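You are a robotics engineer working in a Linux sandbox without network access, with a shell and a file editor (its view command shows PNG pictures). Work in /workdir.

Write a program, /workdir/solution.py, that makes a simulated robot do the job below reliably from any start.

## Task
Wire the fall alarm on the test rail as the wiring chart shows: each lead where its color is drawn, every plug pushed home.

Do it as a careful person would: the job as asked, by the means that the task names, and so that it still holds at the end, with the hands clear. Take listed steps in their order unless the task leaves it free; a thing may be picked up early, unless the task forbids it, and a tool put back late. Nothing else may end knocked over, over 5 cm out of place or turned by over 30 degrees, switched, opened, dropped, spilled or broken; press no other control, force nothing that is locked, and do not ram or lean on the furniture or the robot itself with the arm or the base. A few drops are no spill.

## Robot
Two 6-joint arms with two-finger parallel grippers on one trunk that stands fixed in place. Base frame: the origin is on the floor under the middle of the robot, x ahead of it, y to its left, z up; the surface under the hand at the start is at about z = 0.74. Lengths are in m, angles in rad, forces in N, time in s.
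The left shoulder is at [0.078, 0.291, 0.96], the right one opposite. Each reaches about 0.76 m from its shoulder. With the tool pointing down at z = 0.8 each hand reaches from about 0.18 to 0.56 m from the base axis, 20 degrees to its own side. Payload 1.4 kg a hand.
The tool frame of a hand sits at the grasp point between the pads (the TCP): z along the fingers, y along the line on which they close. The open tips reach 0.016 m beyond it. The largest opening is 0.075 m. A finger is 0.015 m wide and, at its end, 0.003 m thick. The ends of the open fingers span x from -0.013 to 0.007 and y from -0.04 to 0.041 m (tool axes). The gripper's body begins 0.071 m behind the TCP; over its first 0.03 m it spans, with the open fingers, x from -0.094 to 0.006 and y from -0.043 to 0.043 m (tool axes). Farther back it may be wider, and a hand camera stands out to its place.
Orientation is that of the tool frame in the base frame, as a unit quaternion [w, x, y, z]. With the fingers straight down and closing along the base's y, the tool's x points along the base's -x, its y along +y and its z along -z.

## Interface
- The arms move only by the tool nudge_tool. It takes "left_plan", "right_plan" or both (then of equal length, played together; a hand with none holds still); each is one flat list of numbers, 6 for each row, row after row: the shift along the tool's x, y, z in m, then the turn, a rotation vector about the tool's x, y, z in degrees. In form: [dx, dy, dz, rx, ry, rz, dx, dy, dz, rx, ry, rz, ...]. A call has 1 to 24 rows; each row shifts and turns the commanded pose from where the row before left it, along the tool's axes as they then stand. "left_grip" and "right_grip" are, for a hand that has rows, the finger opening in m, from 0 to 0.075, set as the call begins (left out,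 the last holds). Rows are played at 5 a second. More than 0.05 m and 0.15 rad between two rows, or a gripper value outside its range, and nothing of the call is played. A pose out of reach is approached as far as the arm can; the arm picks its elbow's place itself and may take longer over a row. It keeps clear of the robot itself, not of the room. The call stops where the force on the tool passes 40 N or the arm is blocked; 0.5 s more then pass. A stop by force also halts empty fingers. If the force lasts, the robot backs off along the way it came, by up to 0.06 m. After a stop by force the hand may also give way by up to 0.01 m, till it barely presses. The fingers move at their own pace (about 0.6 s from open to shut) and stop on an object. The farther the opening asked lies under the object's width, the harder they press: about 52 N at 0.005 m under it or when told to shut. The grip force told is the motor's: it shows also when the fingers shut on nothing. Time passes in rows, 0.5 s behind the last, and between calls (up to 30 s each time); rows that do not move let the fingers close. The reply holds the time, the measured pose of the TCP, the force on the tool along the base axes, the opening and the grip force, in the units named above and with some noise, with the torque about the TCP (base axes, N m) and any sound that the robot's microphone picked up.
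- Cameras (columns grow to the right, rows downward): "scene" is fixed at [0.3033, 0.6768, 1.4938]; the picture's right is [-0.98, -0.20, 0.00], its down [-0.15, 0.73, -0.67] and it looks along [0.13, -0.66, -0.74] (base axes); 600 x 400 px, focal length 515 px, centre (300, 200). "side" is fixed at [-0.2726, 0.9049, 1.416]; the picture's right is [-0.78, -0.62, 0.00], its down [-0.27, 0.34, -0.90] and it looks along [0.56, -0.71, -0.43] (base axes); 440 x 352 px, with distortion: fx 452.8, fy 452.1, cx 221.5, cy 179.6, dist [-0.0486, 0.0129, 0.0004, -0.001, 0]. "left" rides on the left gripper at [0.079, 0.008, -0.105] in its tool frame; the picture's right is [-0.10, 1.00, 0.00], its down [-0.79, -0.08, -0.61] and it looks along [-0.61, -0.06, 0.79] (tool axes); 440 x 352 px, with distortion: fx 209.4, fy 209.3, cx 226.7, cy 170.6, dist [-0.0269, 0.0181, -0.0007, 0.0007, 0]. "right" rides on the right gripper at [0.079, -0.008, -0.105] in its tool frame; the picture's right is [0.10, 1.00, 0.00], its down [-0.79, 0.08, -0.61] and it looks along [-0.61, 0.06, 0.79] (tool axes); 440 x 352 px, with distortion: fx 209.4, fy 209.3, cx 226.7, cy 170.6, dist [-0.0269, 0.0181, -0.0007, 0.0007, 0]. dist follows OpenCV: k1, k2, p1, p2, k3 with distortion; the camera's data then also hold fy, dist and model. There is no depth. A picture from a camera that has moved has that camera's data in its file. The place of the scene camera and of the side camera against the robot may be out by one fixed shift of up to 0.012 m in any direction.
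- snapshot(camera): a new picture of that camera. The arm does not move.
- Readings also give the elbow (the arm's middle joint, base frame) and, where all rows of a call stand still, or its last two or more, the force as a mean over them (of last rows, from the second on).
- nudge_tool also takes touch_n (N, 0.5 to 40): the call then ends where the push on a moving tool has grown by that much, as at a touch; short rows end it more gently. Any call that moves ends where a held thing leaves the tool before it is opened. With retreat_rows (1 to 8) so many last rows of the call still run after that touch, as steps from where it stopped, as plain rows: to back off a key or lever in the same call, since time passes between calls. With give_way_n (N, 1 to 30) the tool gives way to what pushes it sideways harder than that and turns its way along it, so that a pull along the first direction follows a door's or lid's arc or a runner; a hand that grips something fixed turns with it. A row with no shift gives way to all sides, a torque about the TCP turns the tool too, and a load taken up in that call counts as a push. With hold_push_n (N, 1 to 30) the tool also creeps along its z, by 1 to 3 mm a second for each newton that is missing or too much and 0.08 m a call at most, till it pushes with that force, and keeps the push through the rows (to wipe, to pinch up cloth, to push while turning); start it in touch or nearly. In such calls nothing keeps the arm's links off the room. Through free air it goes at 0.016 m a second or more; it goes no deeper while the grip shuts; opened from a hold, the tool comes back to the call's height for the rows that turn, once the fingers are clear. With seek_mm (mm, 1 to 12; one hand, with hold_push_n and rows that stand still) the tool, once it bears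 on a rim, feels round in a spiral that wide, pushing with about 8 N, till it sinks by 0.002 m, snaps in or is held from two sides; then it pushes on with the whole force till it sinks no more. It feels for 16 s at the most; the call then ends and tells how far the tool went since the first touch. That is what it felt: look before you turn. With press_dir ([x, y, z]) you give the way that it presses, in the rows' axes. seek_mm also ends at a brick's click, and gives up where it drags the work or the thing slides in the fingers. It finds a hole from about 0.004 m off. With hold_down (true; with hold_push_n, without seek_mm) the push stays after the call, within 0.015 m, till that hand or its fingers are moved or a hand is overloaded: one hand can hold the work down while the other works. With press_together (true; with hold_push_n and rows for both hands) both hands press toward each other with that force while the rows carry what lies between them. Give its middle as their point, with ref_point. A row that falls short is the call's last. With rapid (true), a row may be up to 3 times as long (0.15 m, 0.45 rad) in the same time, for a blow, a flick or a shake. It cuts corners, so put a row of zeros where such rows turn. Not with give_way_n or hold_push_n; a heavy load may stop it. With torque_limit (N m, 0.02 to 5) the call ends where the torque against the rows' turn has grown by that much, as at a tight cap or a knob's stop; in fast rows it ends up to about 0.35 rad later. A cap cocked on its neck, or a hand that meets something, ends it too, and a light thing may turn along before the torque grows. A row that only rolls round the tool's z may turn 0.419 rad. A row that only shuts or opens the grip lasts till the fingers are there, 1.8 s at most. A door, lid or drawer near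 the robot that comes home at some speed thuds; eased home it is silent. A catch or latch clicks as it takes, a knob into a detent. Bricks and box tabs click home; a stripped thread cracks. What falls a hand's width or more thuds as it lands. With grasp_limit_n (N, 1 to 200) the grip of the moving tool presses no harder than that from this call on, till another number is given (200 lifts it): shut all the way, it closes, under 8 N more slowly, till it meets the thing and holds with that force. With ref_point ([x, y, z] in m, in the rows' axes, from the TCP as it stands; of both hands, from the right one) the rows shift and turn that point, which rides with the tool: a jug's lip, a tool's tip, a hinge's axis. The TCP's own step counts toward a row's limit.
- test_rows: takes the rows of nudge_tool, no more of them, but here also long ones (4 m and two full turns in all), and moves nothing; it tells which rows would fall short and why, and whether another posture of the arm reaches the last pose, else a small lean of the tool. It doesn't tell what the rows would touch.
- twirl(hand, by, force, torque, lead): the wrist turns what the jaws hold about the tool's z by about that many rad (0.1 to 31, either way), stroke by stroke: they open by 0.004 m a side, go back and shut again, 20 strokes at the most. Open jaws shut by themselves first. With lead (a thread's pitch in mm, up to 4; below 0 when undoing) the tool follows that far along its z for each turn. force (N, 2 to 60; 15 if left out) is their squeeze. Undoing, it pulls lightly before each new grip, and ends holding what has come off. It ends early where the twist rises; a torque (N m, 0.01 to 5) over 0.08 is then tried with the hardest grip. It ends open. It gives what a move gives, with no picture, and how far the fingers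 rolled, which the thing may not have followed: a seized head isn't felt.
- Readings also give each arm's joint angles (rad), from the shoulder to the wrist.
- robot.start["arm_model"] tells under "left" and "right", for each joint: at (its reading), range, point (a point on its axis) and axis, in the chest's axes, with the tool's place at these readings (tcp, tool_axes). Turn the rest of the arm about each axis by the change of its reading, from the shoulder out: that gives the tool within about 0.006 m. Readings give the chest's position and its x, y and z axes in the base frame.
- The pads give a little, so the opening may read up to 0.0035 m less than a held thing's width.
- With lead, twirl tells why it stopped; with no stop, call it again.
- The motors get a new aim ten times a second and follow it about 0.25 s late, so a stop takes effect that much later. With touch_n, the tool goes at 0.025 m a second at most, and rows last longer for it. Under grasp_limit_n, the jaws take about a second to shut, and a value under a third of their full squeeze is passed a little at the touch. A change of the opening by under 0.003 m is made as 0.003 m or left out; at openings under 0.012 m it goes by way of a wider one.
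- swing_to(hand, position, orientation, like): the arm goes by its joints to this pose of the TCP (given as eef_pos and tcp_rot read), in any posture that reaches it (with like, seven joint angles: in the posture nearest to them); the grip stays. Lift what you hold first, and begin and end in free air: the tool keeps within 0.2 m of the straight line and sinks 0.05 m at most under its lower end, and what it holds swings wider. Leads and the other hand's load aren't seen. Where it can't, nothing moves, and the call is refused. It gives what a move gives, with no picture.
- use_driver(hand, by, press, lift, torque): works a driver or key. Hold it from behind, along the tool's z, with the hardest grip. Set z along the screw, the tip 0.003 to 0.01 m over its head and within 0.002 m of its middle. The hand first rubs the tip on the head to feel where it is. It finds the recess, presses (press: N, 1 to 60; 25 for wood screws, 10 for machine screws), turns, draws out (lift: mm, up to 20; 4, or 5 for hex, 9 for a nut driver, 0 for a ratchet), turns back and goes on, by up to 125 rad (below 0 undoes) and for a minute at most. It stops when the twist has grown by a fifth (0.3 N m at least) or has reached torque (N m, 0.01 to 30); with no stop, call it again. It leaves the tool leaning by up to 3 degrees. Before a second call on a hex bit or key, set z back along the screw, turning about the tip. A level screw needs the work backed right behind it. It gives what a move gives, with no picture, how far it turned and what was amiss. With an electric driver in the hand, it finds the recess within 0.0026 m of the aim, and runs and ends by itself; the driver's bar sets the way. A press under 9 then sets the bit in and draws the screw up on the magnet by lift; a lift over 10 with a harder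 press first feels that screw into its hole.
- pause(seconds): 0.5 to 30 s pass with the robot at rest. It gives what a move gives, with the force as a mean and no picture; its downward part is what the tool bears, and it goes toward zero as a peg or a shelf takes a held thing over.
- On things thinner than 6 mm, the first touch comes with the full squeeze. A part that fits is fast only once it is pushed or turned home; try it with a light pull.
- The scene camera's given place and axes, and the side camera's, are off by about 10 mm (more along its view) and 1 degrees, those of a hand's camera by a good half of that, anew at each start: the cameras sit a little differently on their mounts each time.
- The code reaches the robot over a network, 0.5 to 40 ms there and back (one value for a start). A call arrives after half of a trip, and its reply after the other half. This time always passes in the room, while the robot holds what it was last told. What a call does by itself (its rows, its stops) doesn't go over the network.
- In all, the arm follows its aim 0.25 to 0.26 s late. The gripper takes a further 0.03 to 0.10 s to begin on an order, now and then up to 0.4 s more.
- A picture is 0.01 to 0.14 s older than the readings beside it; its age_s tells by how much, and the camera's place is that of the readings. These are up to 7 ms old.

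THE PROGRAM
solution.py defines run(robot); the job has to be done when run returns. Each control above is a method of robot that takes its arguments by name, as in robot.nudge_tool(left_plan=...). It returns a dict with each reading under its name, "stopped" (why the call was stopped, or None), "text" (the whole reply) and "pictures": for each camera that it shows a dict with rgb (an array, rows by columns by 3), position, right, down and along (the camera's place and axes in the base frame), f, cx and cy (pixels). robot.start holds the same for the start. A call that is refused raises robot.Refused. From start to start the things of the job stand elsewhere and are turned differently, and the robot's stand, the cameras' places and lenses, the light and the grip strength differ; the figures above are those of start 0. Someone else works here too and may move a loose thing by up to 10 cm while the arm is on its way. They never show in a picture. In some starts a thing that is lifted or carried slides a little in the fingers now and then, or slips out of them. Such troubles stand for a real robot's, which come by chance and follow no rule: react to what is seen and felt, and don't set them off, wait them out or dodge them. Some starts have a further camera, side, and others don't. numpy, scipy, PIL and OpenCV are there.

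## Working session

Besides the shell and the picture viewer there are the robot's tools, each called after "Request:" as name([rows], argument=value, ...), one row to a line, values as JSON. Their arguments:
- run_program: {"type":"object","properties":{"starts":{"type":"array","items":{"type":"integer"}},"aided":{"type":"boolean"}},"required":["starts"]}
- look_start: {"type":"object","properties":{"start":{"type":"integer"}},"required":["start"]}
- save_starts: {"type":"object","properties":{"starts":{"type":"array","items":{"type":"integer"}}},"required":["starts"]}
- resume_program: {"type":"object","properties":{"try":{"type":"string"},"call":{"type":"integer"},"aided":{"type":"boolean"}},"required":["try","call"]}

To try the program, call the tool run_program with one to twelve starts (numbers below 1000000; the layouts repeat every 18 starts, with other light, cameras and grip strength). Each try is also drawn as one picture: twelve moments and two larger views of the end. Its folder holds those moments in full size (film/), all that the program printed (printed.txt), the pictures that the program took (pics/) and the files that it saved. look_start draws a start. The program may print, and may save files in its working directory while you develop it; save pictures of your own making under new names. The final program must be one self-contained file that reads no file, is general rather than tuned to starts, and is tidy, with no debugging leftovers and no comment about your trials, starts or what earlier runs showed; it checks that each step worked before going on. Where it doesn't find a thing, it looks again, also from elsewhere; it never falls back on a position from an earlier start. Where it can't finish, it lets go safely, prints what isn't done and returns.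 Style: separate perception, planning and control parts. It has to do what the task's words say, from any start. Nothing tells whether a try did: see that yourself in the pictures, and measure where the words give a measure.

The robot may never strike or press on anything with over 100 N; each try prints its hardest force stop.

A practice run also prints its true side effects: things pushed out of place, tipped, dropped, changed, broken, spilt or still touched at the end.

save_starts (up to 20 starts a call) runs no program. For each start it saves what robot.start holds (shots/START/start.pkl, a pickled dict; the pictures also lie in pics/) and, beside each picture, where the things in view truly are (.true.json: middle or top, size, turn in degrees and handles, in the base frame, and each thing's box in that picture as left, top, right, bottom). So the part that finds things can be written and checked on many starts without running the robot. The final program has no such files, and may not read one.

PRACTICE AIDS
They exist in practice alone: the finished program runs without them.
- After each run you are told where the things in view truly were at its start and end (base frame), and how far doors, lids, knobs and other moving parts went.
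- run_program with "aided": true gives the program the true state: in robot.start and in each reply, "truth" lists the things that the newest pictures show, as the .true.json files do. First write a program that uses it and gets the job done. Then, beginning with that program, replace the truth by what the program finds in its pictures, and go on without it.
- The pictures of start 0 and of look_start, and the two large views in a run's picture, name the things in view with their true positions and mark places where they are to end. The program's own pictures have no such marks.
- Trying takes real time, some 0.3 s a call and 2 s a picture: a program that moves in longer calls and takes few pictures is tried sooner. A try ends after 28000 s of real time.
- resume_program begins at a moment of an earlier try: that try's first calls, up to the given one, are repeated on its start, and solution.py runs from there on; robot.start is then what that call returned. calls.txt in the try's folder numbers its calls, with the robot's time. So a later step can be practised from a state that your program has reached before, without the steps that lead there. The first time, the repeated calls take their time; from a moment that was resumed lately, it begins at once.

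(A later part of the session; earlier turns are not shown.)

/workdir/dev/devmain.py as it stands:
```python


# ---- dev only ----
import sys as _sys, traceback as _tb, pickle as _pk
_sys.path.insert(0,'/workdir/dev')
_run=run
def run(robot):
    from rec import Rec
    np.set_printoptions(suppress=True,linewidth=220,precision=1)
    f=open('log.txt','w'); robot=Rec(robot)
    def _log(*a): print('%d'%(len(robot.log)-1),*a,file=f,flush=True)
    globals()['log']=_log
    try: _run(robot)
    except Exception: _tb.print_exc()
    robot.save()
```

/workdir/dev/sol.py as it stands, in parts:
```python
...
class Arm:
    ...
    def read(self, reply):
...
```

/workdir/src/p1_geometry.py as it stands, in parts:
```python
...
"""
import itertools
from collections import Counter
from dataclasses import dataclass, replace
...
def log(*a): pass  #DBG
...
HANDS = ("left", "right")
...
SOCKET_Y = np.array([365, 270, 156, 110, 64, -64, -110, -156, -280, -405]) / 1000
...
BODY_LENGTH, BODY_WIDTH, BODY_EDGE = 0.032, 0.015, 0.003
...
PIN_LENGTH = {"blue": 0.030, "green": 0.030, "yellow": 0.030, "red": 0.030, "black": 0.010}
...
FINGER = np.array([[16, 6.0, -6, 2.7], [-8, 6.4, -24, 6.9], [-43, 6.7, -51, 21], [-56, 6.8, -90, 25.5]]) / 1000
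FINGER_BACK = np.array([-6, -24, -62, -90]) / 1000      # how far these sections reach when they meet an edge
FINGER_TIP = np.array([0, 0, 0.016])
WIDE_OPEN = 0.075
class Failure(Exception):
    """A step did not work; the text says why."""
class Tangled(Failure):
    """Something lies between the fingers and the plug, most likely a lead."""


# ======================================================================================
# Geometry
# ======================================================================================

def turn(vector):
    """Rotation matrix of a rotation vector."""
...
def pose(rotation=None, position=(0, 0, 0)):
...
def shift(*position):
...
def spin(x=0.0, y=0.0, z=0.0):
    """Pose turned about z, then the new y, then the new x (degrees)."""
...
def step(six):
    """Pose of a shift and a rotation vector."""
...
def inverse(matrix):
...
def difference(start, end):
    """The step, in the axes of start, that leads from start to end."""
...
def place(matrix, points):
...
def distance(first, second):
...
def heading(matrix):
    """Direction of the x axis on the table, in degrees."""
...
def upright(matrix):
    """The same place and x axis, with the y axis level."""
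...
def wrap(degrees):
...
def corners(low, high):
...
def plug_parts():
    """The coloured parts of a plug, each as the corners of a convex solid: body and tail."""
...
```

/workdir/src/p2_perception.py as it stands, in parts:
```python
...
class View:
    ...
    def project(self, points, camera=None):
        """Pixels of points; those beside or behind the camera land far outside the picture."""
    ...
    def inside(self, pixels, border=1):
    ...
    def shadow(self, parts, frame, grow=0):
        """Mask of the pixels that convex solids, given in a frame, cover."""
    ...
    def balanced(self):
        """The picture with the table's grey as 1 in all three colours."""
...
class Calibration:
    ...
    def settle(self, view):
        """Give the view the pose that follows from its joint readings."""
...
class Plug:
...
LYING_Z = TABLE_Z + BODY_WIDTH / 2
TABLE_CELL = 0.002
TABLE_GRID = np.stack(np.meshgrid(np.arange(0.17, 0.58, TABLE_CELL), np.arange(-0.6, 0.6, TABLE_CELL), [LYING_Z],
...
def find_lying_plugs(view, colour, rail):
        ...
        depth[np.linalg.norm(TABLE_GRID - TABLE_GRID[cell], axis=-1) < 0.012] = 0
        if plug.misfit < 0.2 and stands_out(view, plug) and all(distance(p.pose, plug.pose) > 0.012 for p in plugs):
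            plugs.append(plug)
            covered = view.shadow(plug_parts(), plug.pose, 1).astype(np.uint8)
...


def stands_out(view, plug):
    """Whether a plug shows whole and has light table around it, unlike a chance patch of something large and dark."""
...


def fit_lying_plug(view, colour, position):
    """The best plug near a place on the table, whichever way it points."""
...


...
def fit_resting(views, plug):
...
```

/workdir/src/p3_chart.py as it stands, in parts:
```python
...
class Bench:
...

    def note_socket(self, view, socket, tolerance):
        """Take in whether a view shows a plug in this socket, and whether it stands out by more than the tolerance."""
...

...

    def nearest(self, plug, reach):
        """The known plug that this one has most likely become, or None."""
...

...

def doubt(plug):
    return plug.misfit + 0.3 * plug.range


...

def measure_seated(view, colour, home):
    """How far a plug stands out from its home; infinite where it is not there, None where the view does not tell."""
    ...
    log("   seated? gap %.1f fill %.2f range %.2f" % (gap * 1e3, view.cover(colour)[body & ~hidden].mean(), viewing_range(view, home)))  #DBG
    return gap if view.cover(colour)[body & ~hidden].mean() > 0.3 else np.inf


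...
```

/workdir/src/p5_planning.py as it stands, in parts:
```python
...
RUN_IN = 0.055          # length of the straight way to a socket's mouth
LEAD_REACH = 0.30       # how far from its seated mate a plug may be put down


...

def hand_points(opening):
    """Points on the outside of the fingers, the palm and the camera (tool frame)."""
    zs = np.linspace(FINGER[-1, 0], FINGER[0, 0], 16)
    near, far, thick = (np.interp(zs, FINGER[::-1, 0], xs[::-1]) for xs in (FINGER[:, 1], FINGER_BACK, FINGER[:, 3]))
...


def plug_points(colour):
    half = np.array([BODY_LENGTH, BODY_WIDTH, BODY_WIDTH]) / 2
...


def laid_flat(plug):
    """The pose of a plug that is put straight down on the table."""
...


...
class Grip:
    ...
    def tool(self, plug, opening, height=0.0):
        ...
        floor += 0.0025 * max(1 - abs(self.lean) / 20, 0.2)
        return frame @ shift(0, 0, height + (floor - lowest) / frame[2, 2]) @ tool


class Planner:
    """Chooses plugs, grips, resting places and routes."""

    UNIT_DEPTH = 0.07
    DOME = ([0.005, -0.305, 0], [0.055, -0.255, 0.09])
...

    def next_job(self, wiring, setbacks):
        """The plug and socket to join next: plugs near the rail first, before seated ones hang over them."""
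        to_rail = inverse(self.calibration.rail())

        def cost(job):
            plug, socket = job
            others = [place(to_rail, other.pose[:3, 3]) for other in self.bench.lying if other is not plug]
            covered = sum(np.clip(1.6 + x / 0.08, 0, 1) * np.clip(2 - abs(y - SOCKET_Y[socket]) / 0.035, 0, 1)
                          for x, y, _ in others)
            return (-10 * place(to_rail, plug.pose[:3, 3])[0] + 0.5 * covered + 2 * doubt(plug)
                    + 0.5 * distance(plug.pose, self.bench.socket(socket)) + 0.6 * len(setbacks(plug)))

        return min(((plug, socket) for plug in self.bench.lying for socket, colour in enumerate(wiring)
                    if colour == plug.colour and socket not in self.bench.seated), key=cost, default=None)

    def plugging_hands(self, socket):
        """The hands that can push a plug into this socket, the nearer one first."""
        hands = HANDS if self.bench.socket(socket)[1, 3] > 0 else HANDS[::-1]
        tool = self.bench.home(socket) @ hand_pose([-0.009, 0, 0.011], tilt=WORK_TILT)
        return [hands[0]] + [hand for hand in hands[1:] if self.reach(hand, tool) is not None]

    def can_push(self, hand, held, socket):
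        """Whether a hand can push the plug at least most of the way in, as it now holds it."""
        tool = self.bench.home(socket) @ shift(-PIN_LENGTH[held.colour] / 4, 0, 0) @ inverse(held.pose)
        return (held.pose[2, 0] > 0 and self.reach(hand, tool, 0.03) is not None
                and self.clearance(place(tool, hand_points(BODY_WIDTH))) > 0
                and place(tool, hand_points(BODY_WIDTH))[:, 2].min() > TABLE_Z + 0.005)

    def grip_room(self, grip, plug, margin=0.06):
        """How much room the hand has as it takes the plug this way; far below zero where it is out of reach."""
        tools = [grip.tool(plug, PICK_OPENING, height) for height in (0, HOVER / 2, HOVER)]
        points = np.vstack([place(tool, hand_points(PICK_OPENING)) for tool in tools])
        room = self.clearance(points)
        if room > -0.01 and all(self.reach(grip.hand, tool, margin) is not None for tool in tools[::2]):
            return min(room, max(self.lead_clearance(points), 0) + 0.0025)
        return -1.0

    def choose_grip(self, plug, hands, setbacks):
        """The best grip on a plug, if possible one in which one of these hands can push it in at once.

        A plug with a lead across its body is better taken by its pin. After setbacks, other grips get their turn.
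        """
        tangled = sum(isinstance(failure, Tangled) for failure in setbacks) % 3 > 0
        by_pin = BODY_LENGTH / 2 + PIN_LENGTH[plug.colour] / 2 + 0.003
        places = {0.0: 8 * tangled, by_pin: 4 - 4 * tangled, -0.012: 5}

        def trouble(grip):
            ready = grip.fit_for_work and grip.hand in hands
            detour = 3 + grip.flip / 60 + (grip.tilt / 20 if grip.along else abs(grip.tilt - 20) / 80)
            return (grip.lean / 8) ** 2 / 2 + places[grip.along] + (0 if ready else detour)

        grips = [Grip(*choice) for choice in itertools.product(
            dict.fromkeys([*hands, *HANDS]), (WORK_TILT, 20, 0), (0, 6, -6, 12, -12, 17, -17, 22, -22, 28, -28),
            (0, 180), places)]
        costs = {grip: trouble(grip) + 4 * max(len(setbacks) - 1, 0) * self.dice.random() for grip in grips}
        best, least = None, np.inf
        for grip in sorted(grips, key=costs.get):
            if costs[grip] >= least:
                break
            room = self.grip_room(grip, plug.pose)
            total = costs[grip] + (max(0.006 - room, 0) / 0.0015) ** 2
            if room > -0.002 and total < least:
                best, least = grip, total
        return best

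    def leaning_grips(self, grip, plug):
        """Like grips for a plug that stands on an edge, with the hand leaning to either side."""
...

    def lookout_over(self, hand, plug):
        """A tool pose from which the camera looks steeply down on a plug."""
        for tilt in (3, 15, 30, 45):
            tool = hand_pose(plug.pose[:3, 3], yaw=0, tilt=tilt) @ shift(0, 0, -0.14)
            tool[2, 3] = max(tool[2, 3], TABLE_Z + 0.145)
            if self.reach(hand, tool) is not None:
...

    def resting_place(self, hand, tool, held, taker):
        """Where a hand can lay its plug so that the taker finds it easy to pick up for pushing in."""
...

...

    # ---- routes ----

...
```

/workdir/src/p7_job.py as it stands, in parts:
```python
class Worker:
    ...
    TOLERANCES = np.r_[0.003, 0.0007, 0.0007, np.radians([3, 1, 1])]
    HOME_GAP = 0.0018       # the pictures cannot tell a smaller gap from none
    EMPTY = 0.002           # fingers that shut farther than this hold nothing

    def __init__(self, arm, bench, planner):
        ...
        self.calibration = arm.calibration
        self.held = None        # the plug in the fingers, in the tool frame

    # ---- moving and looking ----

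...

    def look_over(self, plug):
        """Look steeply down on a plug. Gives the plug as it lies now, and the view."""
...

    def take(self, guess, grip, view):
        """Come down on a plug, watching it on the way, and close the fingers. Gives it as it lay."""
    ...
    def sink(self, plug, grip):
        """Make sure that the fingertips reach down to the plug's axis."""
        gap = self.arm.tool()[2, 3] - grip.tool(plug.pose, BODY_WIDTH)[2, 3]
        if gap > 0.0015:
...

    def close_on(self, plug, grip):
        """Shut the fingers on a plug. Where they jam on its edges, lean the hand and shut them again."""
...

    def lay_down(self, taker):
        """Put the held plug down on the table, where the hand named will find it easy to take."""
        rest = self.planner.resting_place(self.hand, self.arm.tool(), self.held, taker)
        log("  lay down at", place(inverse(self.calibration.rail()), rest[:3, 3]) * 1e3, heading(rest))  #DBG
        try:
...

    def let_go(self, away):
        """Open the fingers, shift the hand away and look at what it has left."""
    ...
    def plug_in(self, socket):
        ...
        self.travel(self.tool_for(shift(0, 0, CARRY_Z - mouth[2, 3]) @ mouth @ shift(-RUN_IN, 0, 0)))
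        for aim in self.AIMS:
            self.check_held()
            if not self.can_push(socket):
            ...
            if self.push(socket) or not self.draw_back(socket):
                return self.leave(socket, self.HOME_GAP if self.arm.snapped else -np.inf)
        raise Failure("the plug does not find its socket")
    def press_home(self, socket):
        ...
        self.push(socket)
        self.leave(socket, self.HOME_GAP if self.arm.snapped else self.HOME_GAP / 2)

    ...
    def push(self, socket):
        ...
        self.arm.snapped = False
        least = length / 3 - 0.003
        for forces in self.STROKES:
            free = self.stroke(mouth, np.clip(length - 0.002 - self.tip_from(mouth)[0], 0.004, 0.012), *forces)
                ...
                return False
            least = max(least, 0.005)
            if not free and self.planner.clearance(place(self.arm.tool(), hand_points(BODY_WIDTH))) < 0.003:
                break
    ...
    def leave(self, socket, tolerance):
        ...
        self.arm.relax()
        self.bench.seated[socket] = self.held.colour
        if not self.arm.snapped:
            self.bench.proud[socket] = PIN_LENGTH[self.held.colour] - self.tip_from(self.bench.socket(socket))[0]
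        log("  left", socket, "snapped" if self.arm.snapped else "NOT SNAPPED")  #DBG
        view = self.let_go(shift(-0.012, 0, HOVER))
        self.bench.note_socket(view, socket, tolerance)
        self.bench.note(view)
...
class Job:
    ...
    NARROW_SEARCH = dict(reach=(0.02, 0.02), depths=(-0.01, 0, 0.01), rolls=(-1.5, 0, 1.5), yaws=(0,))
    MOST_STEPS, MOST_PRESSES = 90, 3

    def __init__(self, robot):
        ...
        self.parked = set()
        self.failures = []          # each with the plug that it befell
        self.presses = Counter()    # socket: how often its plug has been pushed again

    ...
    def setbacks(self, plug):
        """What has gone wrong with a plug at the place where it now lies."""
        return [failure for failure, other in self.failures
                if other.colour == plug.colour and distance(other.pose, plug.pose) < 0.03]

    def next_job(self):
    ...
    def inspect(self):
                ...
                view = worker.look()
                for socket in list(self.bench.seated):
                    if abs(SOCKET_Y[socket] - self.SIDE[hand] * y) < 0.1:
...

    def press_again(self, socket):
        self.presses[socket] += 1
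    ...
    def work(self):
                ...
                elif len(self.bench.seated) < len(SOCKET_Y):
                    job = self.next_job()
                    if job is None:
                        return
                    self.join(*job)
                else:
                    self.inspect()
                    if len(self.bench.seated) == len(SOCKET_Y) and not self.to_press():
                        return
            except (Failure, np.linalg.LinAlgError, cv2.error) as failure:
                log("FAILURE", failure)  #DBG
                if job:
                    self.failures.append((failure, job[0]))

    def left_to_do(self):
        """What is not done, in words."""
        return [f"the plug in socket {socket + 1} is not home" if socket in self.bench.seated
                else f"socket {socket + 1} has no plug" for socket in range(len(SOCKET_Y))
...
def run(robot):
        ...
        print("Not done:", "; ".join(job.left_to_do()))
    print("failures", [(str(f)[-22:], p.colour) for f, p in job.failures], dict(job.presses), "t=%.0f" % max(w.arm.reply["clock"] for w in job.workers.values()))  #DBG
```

View /workdir/v/m.png

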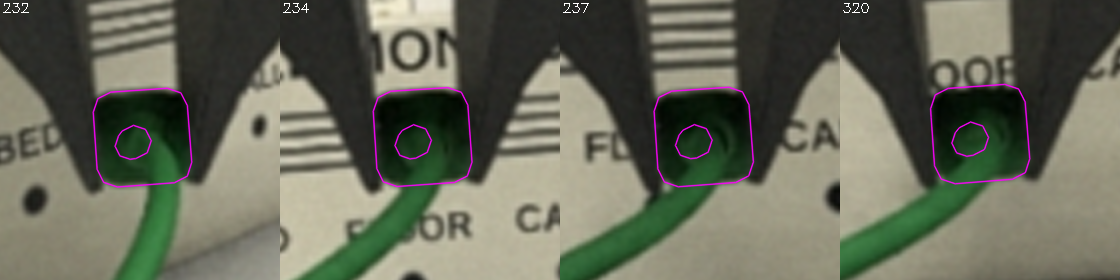

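```bash
cd /workdir; rm -rf /tmp/src_v4; cp -r src /tmp/src_v4; python3 - <<'E'
import re
def sub(path, old, new, count=1):
    s=open(path).read(); assert s.count(old)>=1,(path,old[:60]); open(path,'w').write(s.replace(old,new,count))
def between(path, start, end, new):
    s=open(path).read(); a=s.index(start); b=s.index(end,a); open(path,'w').write(s[:a]+new+s[b:])

# ---------------- geometry
g='src/p1_geometry.py'
sub(g,'''    """Something lies between the fingers and the plug, most likely a lead."""
''','''    """Something lies between the fingers and the plug, most likely a lead."""


class Tugged(Failure):
    """The plug could not be taken as it lay, and its lead has been pulled to shift it."""
''')

# ---------------- perception
p='src/p2_perception.py'
sub(p,'''        if plug.misfit < 0.2 and stands_out(view, plug) and all(distance(p.pose, plug.pose) > 0.012 for p in plugs):
''','''        if is_plausible(view, plug, rail) and all(distance(other.pose, plug.pose) > 0.012 for other in plugs):
''')
between(p,'def stands_out','def fit_lying_plug','''def is_plausible(view, plug, rail):
    """Whether a plug fits well, shows whole and lies before the units. A black one must have light table around it."""
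    body = place(plug.pose, plug_parts()[0])
    if plug.misfit > 0.2 or not view.inside(view.project(body), 2).all():
        return False
    if plug.colour != "black":
        return place(inverse(rail), body)[:, 0].max() < 0.012
    inner, outer = (view.shadow(plug_parts(), plug.pose, grow) for grow in (2, 7))
    around = outer & ~inner & ~view.hidden
    return (place(inverse(rail), body)[:, 0].max() < 0.001 and around.sum() > 20
            and np.percentile(view.balanced()[around].max(1), 25) > 0.5)


''')

c='src/p3_chart.py'
between(c,'    def note_socket','    def nearest','''    def note_socket(self, view, socket, colour, tolerance):
        """Take in whether a view shows a plug in this socket, and whether it stands out by more than the tolerance."""
        gap = measure_seated(view, colour, self.home(socket), 0.3 if socket in self.seated else 0.7)
        log("   socket", socket, gap)  #DBG
        if gap is not None:
            self.proud.pop(socket, None)
            self.seated.pop(socket, None)
            if gap < np.inf:
                self.seated[socket] = colour
            if tolerance < gap < np.inf:
                self.proud[socket] = gap

    def clutter(self, points, but=None):
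        """The share of these points on the table that leads cover, leaving out one colour."""
        cells = np.round((points[:, :2] - TABLE_GRID[0, 0, :2]) / TABLE_CELL).astype(int)
        rows, columns = np.clip(cells, 0, np.array(TABLE_GRID.shape[:2]) - 1).T
        return sum(lead[rows, columns].mean() for colour, lead in self.leads.items() if colour != but)

    def is_crossed(self, plug):
        """Whether a lead runs across the front part of a plug, so that lifting the plug might hook it."""
        front = BODY_LENGTH / 2 + PIN_LENGTH[plug.colour]
        return (self.clutter(place(plug.pose, patch(0, front, 0.008)), but=plug.colour) > 0.04
                or self.clutter(place(plug.pose, patch(0.024, front + 0.004, 0.008))) > 0.12)

    def stretches(self, colour):
        """Poses on the straight, bare stretches of a lead, with x along it."""
        cells, found = TABLE_GRID[self.leads[colour] > 0.5], []
        for cell in cells[::5]:
            near = cells[np.linalg.norm(cells - cell, axis=1) < 0.015]
            if len(near) > 12:
                spreads, axes = np.linalg.eigh(np.cov(near[:, :2].T))
                if spreads[0] < 0.0025 ** 2 and spreads[1] > 0.0065 ** 2:
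                    found.append(shift(*near.mean(0)) @ spin(z=np.degrees(np.arctan2(axes[1, 1], axes[0, 1]))))
        return found

''')
sub(c,'''def doubt(plug):''','''def patch(back, front, half_width):
    """Points that fill a level rectangle."""
    xs, ys = np.arange(back, front + 1e-6, 0.002), np.arange(-half_width, half_width + 1e-6, 0.004)
    return np.array(list(itertools.product(xs, ys, [0])))


def doubt(plug):''')
sub(c,'def measure_seated(view, colour, home):','def measure_seated(view, colour, home, least_cover):')
sub(c,'mean() > 0.3 else np.inf','mean() > least_cover else np.inf')

# ---------------- planning
q='src/p5_planning.py'
sub(q,'''LEAD_REACH = 0.30       # how far from its seated mate a plug may be put down
''','''LEAD_REACH = 0.28       # how far from its mate a plug may be put down
TUG_LENGTH = 0.08
LEANS = (0, 6, -6, 12, -12, 17, -17, 22, -22, 28, -28)
''')
between(q,'    zs = np.linspace(FINGER[-1, 0]','def plug_points','''    zs = np.linspace(-0.07, FINGER[0, 0], 18)
    near, far, thick = (np.interp(zs, FINGER[::-1, 0], xs[::-1]) for xs in (FINGER[:, 1], FINGER_BACK, FINGER[:, 3]))
    fingers = [np.c_[near + share * (far - near), side * (opening / 2 + thick), zs]
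               for side in (1, -1) for share in np.linspace(0, 1, 5)]
    palm = [[x, side * y, z] for x, y in PALM for side in (1, -1) for z in (-0.071, -0.09, -0.12, -0.16)]
    camera = [corners([0.059, -y, -0.128], [0.099, y, -0.088]) for y in (0.011, 0.031)]
    return np.vstack(fingers + palm + camera)


''')
sub(q,'''def hand_points(opening):
''','''@functools.lru_cache(maxsize=16)
def hand_points(opening):
''')
sub(g,'import itertools\n','import functools\nimport itertools\n')
sub(g,'''FINGER_TIP = ''','''PALM = np.array([[6, 42], [-19, 43], [-44, 43], [-69, 41], [-90, 38], [-95, 15]]) / 1000      # half its outline
FINGER_TIP = ''')
sub(q,'''        return frame @ shift(0, 0, height + (floor - lowest) / frame[2, 2]) @ tool
''','''        return frame @ shift(0, 0, height + (floor - lowest) / frame[2, 2]) @ tool

    def sweep(self, plug):
        """Points that the hand passes through as it comes down on the plug."""
        return np.vstack([place(self.tool(plug, PICK_OPENING, height), hand_points(PICK_OPENING))
                          for height in np.linspace(0, HOVER, 4)])
''')
between(q,'    def next_job(self, wiring','    def plugging_hands','''    def next_job(self, wiring, setbacks):
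        """The plug and socket to join next.

        A lead that is begun is finished, and leads near the rail come before others. Of a lead's plugs, the one
        nearer to the rail or to the stand is first. No plug should hang in the way of those still to be taken.
        """
        to_rail = inverse(self.calibration.rail())
        sockets = [socket for socket in range(len(wiring)) if socket not in self.bench.seated]
        hands = {socket: self.plugging_hands(socket) for socket in sockets}
        spaces = {plug: place(to_rail, self.space_needed(plug)) for plug in self.bench.lying}

        def cost(job):
            plug, socket = job
            total = 2 * doubt(plug) + 0.6 * len(setbacks(plug))
            if self.direct_grip(plug.pose, hands[socket]):
                bar = [-0.075, SOCKET_Y[socket] - 0.008, -0.04], [0, SOCKET_Y[socket] + 0.008, 0.008]
                total += sum(np.clip(2 - box_distance(space, *bar) / 0.008, 0, 2)
                             for other, space in spaces.items() if other is not plug)
            else:
                total += 0.7
            if self.bench.loose(plug.colour) == 2:
                pair = [other.pose for other in self.bench.lying if other.colour == plug.colour]
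                total += (0.3 - 8 * max(place(to_rail, other[:3, 3])[0] for other in pair)
                          + 0.4 * (self.off_middle(plug.pose) < max(map(self.off_middle, pair)))
                          + 2 * distance(plug.pose @ shift(-0.1, 0, 0), self.bench.socket(socket)))
            return total

        return min(((plug, socket) for plug in self.bench.lying for socket in sockets if wiring[socket] == plug.colour),
                   key=cost, default=None)

    def off_middle(self, frame):
        """How far a place lies from the line midway between the rail and the stand."""
        return abs(frame[0, 3] - (self.calibration.rail()[0, 3] + self.STAND[1][0]) / 2)

    def space_needed(self, plug):
        """Points of a lying plug and of the hand that will take it."""
        grip = self.direct_grip(plug.pose, HANDS) or Grip(HANDS[0], tilt=20)
        return np.vstack([place(plug.pose, plug_points(plug.colour)), grip.sweep(plug.pose)])

''')
between(q,'    def grip_room','    def leaning_grips','''    def grip_room(self, grip, plug, margin=0.06):
        """How much room the hand has as it takes the plug this way; far below zero where it is out of reach."""
        points = grip.sweep(plug)
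        room = self.clearance(points)
        if room > -0.01 and all(self.reach(grip.hand, grip.tool(plug, PICK_OPENING, height), margin) is not None
                                for height in (0, HOVER)):
            return min(room, max(self.lead_clearance(points), 0) + 0.0025)
        return -1.0

    def direct_grip(self, plug, hands, leans=LEANS[:9]):
        """The least leaning grip in which one of these hands can take a plug and push it in at once, or None."""
        hands = [hand for hand in hands if self.reach(hand, Grip(hand).tool(plug, PICK_OPENING), -0.2) is not None]
        grips = (Grip(hand, lean=lean) for lean in leans for hand in hands)
        return next((grip for grip in grips if self.grip_room(grip, plug) > 0.003), None)

    def choose_grip(self, plug, hands, setbacks):
        """The best grip on a plug, if possible a direct one. After setbacks, other grips get their turn."""
        places = {0.0: 0, -0.012: 5, BODY_LENGTH / 2 + PIN_LENGTH[plug.colour] / 2 + 0.003: 5}

        def trouble(grip):
            ready = grip.fit_for_work and grip.hand in hands
            detour = 5 + grip.flip / 60 + (grip.tilt / 20 if grip.along else abs(grip.tilt - 20) / 80)
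            return (grip.lean / 8) ** 2 / 2 + places[grip.along] + (0 if ready else detour)

        grips = [Grip(*choice) for choice in itertools.product(
            dict.fromkeys([*hands, *HANDS]), (WORK_TILT, 20, 0), LEANS, (0, 180), places)]
        costs = {grip: trouble(grip) + 3 * max(len(setbacks) - 2, 0) * self.dice.random() for grip in grips}
        best, least = None, np.inf
        for grip in sorted(grips, key=costs.get):
            if costs[grip] >= least:
                break
            room = self.grip_room(grip, plug.pose)
            total = costs[grip] + (max(0.005 - room, 0) / 0.0015) ** 2
            if room > 0 and total < least:
                best, least = grip, total
        return best

''')
between(q,'    def resting_place','    # ---- routes ----','''    def way_out(self, grip, plug):
        """Where to draw a plug back to before it is lifted, so that it comes out from under other leads."""
        for length in (0.06, 0.04, 0.02):
            places = [shift(0, 0, 0.005) @ upright(plug) @ shift(-share * length, 0, 0) for share in (0.5, 1)]
            if all(self.grip_room(grip, frame, margin=0) > 0.002 for frame in places):
                return places[-1]
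        return plug

    # ---- shifting a plug on the table ----

    def unrest(self, colour, rest, origin, tried):
        """How bad a place is for a plug that comes from the origin: crowded, on leads, far from its mate, or tried."""
        mates = [self.bench.home(index) for index, own in self.bench.seated.items() if own == colour]
        others = [other for other in self.bench.lying if distance(other.pose, origin) > 0.015]
        mates = mates or [other.pose for other in others if other.colour == colour]
        spine = patch(-0.035, 0.045, 0)[::10]
        gaps = [np.linalg.norm(place(rest, spine)[:, None] - place(other.pose, spine), axis=2).min()
                for other in others if distance(other.pose, rest) < 0.13]
        return (sum(3 * max(1 - gap / 0.045, 0) for gap in gaps)
                + sum(40 * max(distance(rest, mate) - LEAD_REACH, 0) for mate in mates)
                + sum(0.6 * max(1 - distance(rest, frame) / 0.06, 0) for frame in tried)
                + 6 * self.bench.clutter(place(rest, patch(-0.03, 0.045, 0.016)), but=colour))

    def resting_place(self, hand, held, origin, takers, tried):
        """The place nearest to its origin where a hand can lay its plug, so that a taker gets a direct grip on it.

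        The lead will spring part of the way back.
        """
        def cost(rest):
            return (10 * distance(rest, origin) + abs(wrap(heading(rest) - heading(origin))) / 90
                    + abs(heading(rest)) / 200 + self.unrest(held.colour, rest, origin, tried))

        def sprung(rest, swing):
            return rest @ step(0.35 * difference(rest, laid_flat(origin))) @ spin(z=swing)

        rail = self.calibration.rail()
        ys = place(inverse(rail), origin[:3, 3])[1] + np.arange(-0.2, 0.201, 0.025)
        rests = [shift(*place(rail, [x, y, 0])[:2], LYING_Z) @ spin(z=angle)
                 for x in (-0.05, -0.07, -0.09, -0.115, -0.14, -0.17, -0.2) for y in ys for angle in range(-180, 180, 15)]
        second_best = None
        for rest in sorted(rests, key=cost)[:800]:
            tool = rest @ inverse(held.pose)
            if (self.clearance(place(tool, hand_points(PICK_OPENING))) > 0.008
                    and all(self.reach(hand, shift(0, 0, height) @ tool) is not None for height in (0, HOVER))):
                if all(self.direct_grip(frame, takers, LEANS[:3]) for frame in (sprung(rest, -12), sprung(rest, 12), rest)):
                    return rest
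                if second_best is None and distance(rest, origin) > 0.04:
                    second_best = rest
        return laid_flat(origin) if second_best is None else second_best

    def hiding_place(self, colour):
        """Where a plug that cannot be made out most likely lies: where its lead looks thick, or nears an edge."""
        lead = self.bench.leads[colour] > 0.5
        thickness = cv2.distanceTransform(lead.astype(np.uint8), cv2.DIST_L2, 5)[lead] * TABLE_CELL
        known = [plug.pose for plug in self.bench.lying if plug.colour == colour]
        known += [self.bench.home(index) for index, own in self.bench.seated.items() if own == colour]
        places = [(100 * min(thick, 0.008) + 3 * self.off_middle(shift(*cell)) + 0.3 * self.dice.random(), shift(*cell))
                  for cell, thick in zip(TABLE_GRID[lead], thickness)
                  if all(distance(shift(*cell), frame) > 0.06 for frame in known)]
        return max(places, key=lambda entry: entry[0], default=(0, None))[1]

    def plan_tug(self, colour, plug, behind, tried):
        """How to draw a plug into the open by its lead: a grip, the stretch to take, and where to bring that.

        The lead is taken near a place behind the plug. None where no stretch of it can be reached.
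        """
        def awkwardness(stretch):
            return (10 * distance(stretch, behind) + 0.2 * self.dice.random()
                    + 10 * self.bench.clutter(place(stretch, patch(-0.012, 0.012, 0.02)), but=colour))

        def badness(way):
            along = way[:3, 3] @ (stretch - plug)[:3, 3] / (TUG_LENGTH * distance(stretch, plug))
            return 10 * self.off_middle(way @ plug) - along + self.unrest(colour, way @ plug, plug, tried) / 2

        ways = [shift(TUG_LENGTH * np.cos(angle), TUG_LENGTH * np.sin(angle), 0) for angle in np.arange(18) * np.pi / 9]
        hands = HANDS if plug[1, 3] > 0 else HANDS[::-1]
        stretches = [stretch for stretch in self.bench.stretches(colour) if 0.04 < distance(stretch, plug) < 0.2]
        for stretch in sorted(stretches, key=awkwardness):
            grips = [Grip(hand, tilt, flip=flip) for tilt in (0, 20) for hand in hands for flip in (0, 180)]
            grips = [grip for grip in grips if self.grip_room(grip, stretch) > 0.003]
            for way, grip in itertools.product(sorted(ways, key=badness)[:4], grips):
                half = shift(*way[:3, 3] / 2)
                if all(self.grip_room(grip, part @ stretch) > 0.003 for part in (half, way)):
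                    return grip, stretch, way @ stretch
        return None

''')

# ---------------- job
j='src/p7_job.py'
sub(j,'''    HOME_GAP = 0.0018       # the pictures cannot tell a smaller gap from none
''','''    PLAIN_GAP = 0.004       # the least gap behind a plug that shows from where the hand lets go of it
''')
sub(j,'''        self.held = None        # the plug in the fingers, in the tool frame
''','''        self.held = None        # the plug in the fingers, in the tool frame
        self.origin = None      # from where that plug has last been carried
''')
between(j,'    def look_over','    def take(','''    def look_at(self, frame):
        """Look steeply down on a place, and take in what lies there."""
        self.travel(self.planner.lookout_over(self.hand, frame), PICK_OPENING)
        view = self.look()
        self.bench.note(view)
        return view

    def look_over(self, plug):
        """Find a plug anew from above. Gives the plug as it lies now, and the view."""
        self.bench.forget(plug)
        view = self.look_at(plug.pose)
        seen = self.bench.nearest(plug, 0.04)
        if seen is None:
            raise Failure("the plug is no longer where it was")
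        return seen, view

    def pick_up(self, plug, grip, overview):
        """Take a lying plug and lift it. With the view from above, the one from its end tells its height and slope."""
        self.travel(grip.tool(plug.pose, PICK_OPENING, HOVER), PICK_OPENING)
        view = self.look()
        self.calibration.settle(overview)
        seen = fit_resting([overview, view], plug)
        log("   seen", difference(plug.pose, seen.pose) * S, "misfit %.2f" % seen.misfit)  #DBG
        if seen.misfit > 0.2 and difference_matters(plug, seen):
            seen = plug if plug.misfit < 0.13 else None
        if seen is None or self.planner.grip_room(grip, seen.pose, margin=-0.05) < -0.003:
            raise Failure("the plug does not lie as it seemed to")
        crossed = self.bench.is_crossed(plug)
        self.origin = lying = self.take(seen, grip, view).pose
        self.bench.forget(plug)
        if crossed:
            lying = self.planner.way_out(grip, lying)
            log("   crossed", distance(lying, self.origin))  #DBG
            self.move(grip.tool(lying, PICK_OPENING, 0.005), pace=0.01, still=0)
        self.move(grip.tool(lying, PICK_OPENING, max(CARRY_Z - lying[2, 3], HOVER)), pace=0.02)
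        view = self.check_held()
        if grip.fit_for_work and shows_pin(view, self.held):
            log("   REVERSED")  #DBG
            self.held.pose = self.held.pose @ spin(z=180)

'''.replace('seen.misfit > 0.2 and difference_matters(plug, seen)','seen.misfit > 0.22'))
between(j,'        gap = self.arm.tool()[2, 3] - grip.tool','    def close_on','''        goal = grip.tool(plug.pose, BODY_WIDTH)
        gap = self.arm.tool()[2, 3] - goal[2, 3]
        if gap > 0.0015:
            self.move(shift(0, 0, -min(gap, 0.006)) @ self.arm.tool(), still=2)
        if place(self.arm.tool(), FINGER_TIP)[2] > max(plug.pose[2, 3] + 0.002, place(goal, FINGER_TIP)[2] + 0.004):
            raise Tangled("the fingers are held up")

''')
between(j,'    def lay_down','        log("  lay down','''    def lay_down(self, takers, tried):
        """Put the held plug down on the table, where the hands named will find it easy to take."""
        rest = self.planner.resting_place(self.hand, self.held, self.origin, takers, tried)
''')
sub(j,'''    def let_go(self, away):''','''    def tug(self, grip, stretch, goal):
        """Take a stretch of lead from the table and draw it to the goal."""
        tool = shift(0, 0, -0.004) @ grip.tool(stretch, PICK_OPENING)
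        self.travel(shift(0, 0, HOVER) @ tool, PICK_OPENING)
        try:
            self.move(shift(0, 0, 0.015) @ tool, pace=0.015, still=0)
            self.move(tool, pace=0.004)
            self.arm.grip(self.EMPTY)
            log("   tug width %.4f" % self.arm.width)  #DBG
            self.move(shift(0, 0, 0.012) @ tool, pace=0.01, still=0)
            self.move(grip.tool(goal, PICK_OPENING, 0.006), pace=0.01)
        finally:
            self.bench.note(self.let_go(shift(0, 0, HOVER + 0.015)))

    def let_go(self, away):''')
sub(j,'''        for aim in self.AIMS:
''','''        self.origin = self.arm.tool() @ self.held.pose
        for aim in self.AIMS:
''')
sub(j,"return self.leave(socket, self.HOME_GAP if self.arm.snapped else -np.inf)","return self.leave(socket, self.PLAIN_GAP if self.arm.snapped else -np.inf)")
sub(j,"self.leave(socket, self.HOME_GAP if self.arm.snapped else self.HOME_GAP / 2)","self.leave(socket, self.PLAIN_GAP)")
sub(j,'''        least = length / 3 - 0.003
''','''        least = length / 4 - 0.0025
''')
sub(j,'''            least = max(least, 0.005)
''','''            if tip[0] > 0.005 and abs(tip[2]) > 0.003 and forces == self.STROKES[0]:
                log("   caught")  #DBG
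                self.held.pose = tipped(self.held, -tip[2])
            least = max(least, 0.005)
''')
sub(j,'''        self.bench.seated[socket] = self.held.colour
''','''        colour = self.bench.seated[socket] = self.held.colour
''')
sub(j,'PIN_LENGTH[self.held.colour] - self.tip_from(self.bench.socket(socket))[0]','PIN_LENGTH[colour] - self.tip_from(self.bench.socket(socket))[0]')
sub(j,"self.bench.note_socket(view, socket, tolerance)","self.bench.note_socket(view, socket, colour, tolerance)")
s=open(c).read(); open(c,'w').write(s+'''

def tipped(plug, rise):
    """A plug's pose after it has turned about its rear end, so that its tip has risen by this much."""
    angle = np.degrees(rise / (BODY_LENGTH + PIN_LENGTH[plug.colour]))
    return plug.pose @ shift(-BODY_LENGTH / 2, 0, 0) @ spin(y=-angle) @ shift(BODY_LENGTH / 2, 0, 0)
''')
sub(q,'''    def lookout_over(self, hand, plug):
        """A tool pose from which the camera looks steeply down on a plug."""
        for tilt in (3, 15, 30, 45):
            tool = hand_pose(plug.pose[:3, 3], yaw=0, tilt=tilt) @ shift(0, 0, -0.14)
''','''    def lookout_over(self, hand, frame):
        """A tool pose from which the camera looks steeply down on a place."""
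        for tilt in (3, 15, 30, 45):
            tool = hand_pose(frame[:3, 3], yaw=0, tilt=tilt) @ shift(0, 0, -0.14)
            tool[0, 3] = max(tool[0, 3], self.STAND[1][0] + 0.07)
''')
sub(j,'''    MOST_STEPS, MOST_PRESSES = 90, 3
''','''    HOME_GAP = 0.0009       # the pictures from above cannot tell a smaller gap from none
    MOST_STEPS, MOST_PRESSES = 90, 3
''')
sub(j,"        self.failures = []          # each with the plug that it befell\n","        self.history = []           # each setback, with the plug that it befell\n")
sub(j,'''        return [failure for failure, other in self.failures
                if other.colour == plug.colour and distance(other.pose, plug.pose) < 0.03]
''','''        return [failure for failure, other in self.history
                if other.colour == plug.colour and distance(other.pose, plug.pose) < 0.03]

    def tried(self, colour):
        """The places where something has gone wrong with a plug of this colour."""
        return [plug.pose for _, plug in self.history if plug.colour == colour]
''')
between(j,'                for socket in list(self.bench.seated):','    def press_again','''                known = [plug.colour for plug in self.bench.lying]
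                for socket, colour in enumerate(self.wiring):
                    in_view = abs(SOCKET_Y[socket] - self.SIDE[hand] * y) < 0.1
                    if in_view and (socket in self.bench.seated or colour not in known):
                        self.bench.note_socket(view, socket, colour, self.HOME_GAP)

    # ---- the whole ----

    def join(self, plug, socket):
        """One step toward getting this plug into this socket."""
        hands, setbacks = self.planner.plugging_hands(socket), self.setbacks(plug)
        grip = self.planner.choose_grip(plug, hands, setbacks)
        log("JOIN", plug.colour, socket, place(inverse(self.calibration.rail()), plug.pose[:3, 3]) * 1e3, "%.0f" % heading(plug.pose), "t=%.0f" % max(w.arm.reply["clock"] for w in self.workers.values()))  #DBG
        plug, overview = self.use(grip.hand if grip else hand_over(plug.pose)).look_over(plug)
        grip = self.planner.choose_grip(plug, hands, setbacks)
        log("  over", place(inverse(self.calibration.rail()), plug.pose[:3, 3]) * 1e3, "%.0f misfit %.2f" % (heading(plug.pose), plug.misfit), grip and tuple(vars(grip).values()))  #DBG
        last = type(setbacks[-1]) if setbacks else None
        if grip is None or last is Tangled or (len(setbacks) > 1 and last is not Tugged):
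            self.shift_by_lead(plug, plug.pose @ shift(-0.06, 0, 0))
        if grip is None:
            raise Failure("the plug is out of reach")
        worker = self.use(grip.hand)
        try:
            worker.pick_up(plug, grip, overview)
            if not (grip.hand in hands and not grip.along and worker.can_push(socket)):
                raise Failure("the plug has to be taken in another grip")
            worker.plug_in(socket)
        finally:
            if worker.held:
                worker.lay_down(hands, self.tried(plug.colour))

    def shift_by_lead(self, plug, behind):
        """Draw a plug into the open by its lead. Returns only where the lead cannot be reached."""
        plan = self.planner.plan_tug(plug.colour, plug.pose, behind, self.tried(plug.colour))
        log("TUG", plug.colour, plan and (tuple(vars(plan[0]).values()), plan[1][:2, 3] * 1e3, plan[2][:2, 3] * 1e3))  #DBG
        if plan:
            grip, stretch, goal = plan
            worker = self.use(grip.hand)
            worker.tug(grip, stretch, goal)
            self.bench.forget(plug)
            worker.look_at(goal @ inverse(stretch) @ plug.pose)
            raise Tugged("the plug had to be drawn out by its lead")

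    def seek(self):
        """Bring out a plug that no view makes out, by the lead where that is likely to end."""
        missing = [colour for socket, colour in enumerate(self.wiring) if socket not in self.bench.seated]
        for colour in self.planner.dice.permutation(missing)[:1]:
            frame = self.planner.hiding_place(colour)
            log("SEEK", colour, None if frame is None else frame[:2, 3] * 1e3)  #DBG
            if frame is None:
                raise Failure(f"the {colour} lead is nowhere to be seen")
            self.use(hand_over(frame)).look_at(frame)
            if all(plug.colour != colour for plug in self.bench.lying):
                self.shift_by_lead(Plug(colour, frame), frame)

''')
between(j,'                    job = self.next_job()','    def left_to_do','''                    job = self.next_job()
                    if job:
                        self.join(*job)
                    else:
                        self.inspect()
                        self.seek()
                else:
                    self.inspect()
                    if len(self.bench.seated) == len(SOCKET_Y) and not self.to_press():
                        return
            except (Failure, np.linalg.LinAlgError, cv2.error) as failure:
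                log("FAILURE", failure)  #DBG
                if job:
                    self.history.append((failure, job[0]))

''')
sub(j,'for f, p in job.failures]','for f, p in job.history]')
sub(q,'''def laid_flat(plug):''','''def hand_over(frame):
    """The hand on whose side a place lies."""
    return HANDS[int(frame[1, 3] < 0)]


def laid_flat(plug):''')
E
dev/build.sh dev; grep -n "def joints_for" -A8 src/p2_perception.py | head -12
```

```text
273:    def joints_for(self, hand, tool, near, margin=0.0):
274-        """Joint readings at which the tool truly has this pose, and whether the arm reaches it."""
275-        values, chain = self.state[self.share(hand)], self.chains[hand]
276-        goal = shift(*-values[self.FOOT]) @ tool @ inverse(step(values[self.REST]))
277-        joints, reached = chain.solve(goal, near + self.joint_errors(hand, near, values))
278-        joints = joints - self.joint_errors(hand, joints - values[self.OFFSETS], values)
279-        inside = np.clip(joints, chain.low + margin, chain.high - margin)
280-        return inside, reached and np.array_equal(inside, joints)
281-
```

```bash
cd /workdir; ls; wc -l src/*.py solution.py; cat dev/build.sh
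```

```text
__pycache__
dev
pics
runs
shots
solution.py
src
start0
v
   278 src/p1_geometry.py
   536 src/p2_perception.py
   230 src/p3_chart.py
   351 src/p5_planning.py
   135 src/p6_control.py
   526 src/p7_job.py
  2071 solution.py
  4127 total
#!/bin/bash
# build.sh [dev|final]: dev -> solution.py with logging; final -> solution.py without
cd /workdir; cat src/p*.py > dev/sol.py
if [ "$1" = dev ]; then cat dev/sol.py dev/devmain.py > solution.py; fi
if [ "$1" = final ]; then grep -v '#DBG$' dev/sol.py | sed 's/except Failure as failure:  #KEEP/except Failure:/' > solution.py; fi
python3 -m pyflakes dev/sol.py 2>/dev/null; python3 -m py_compile dev/sol.py
```

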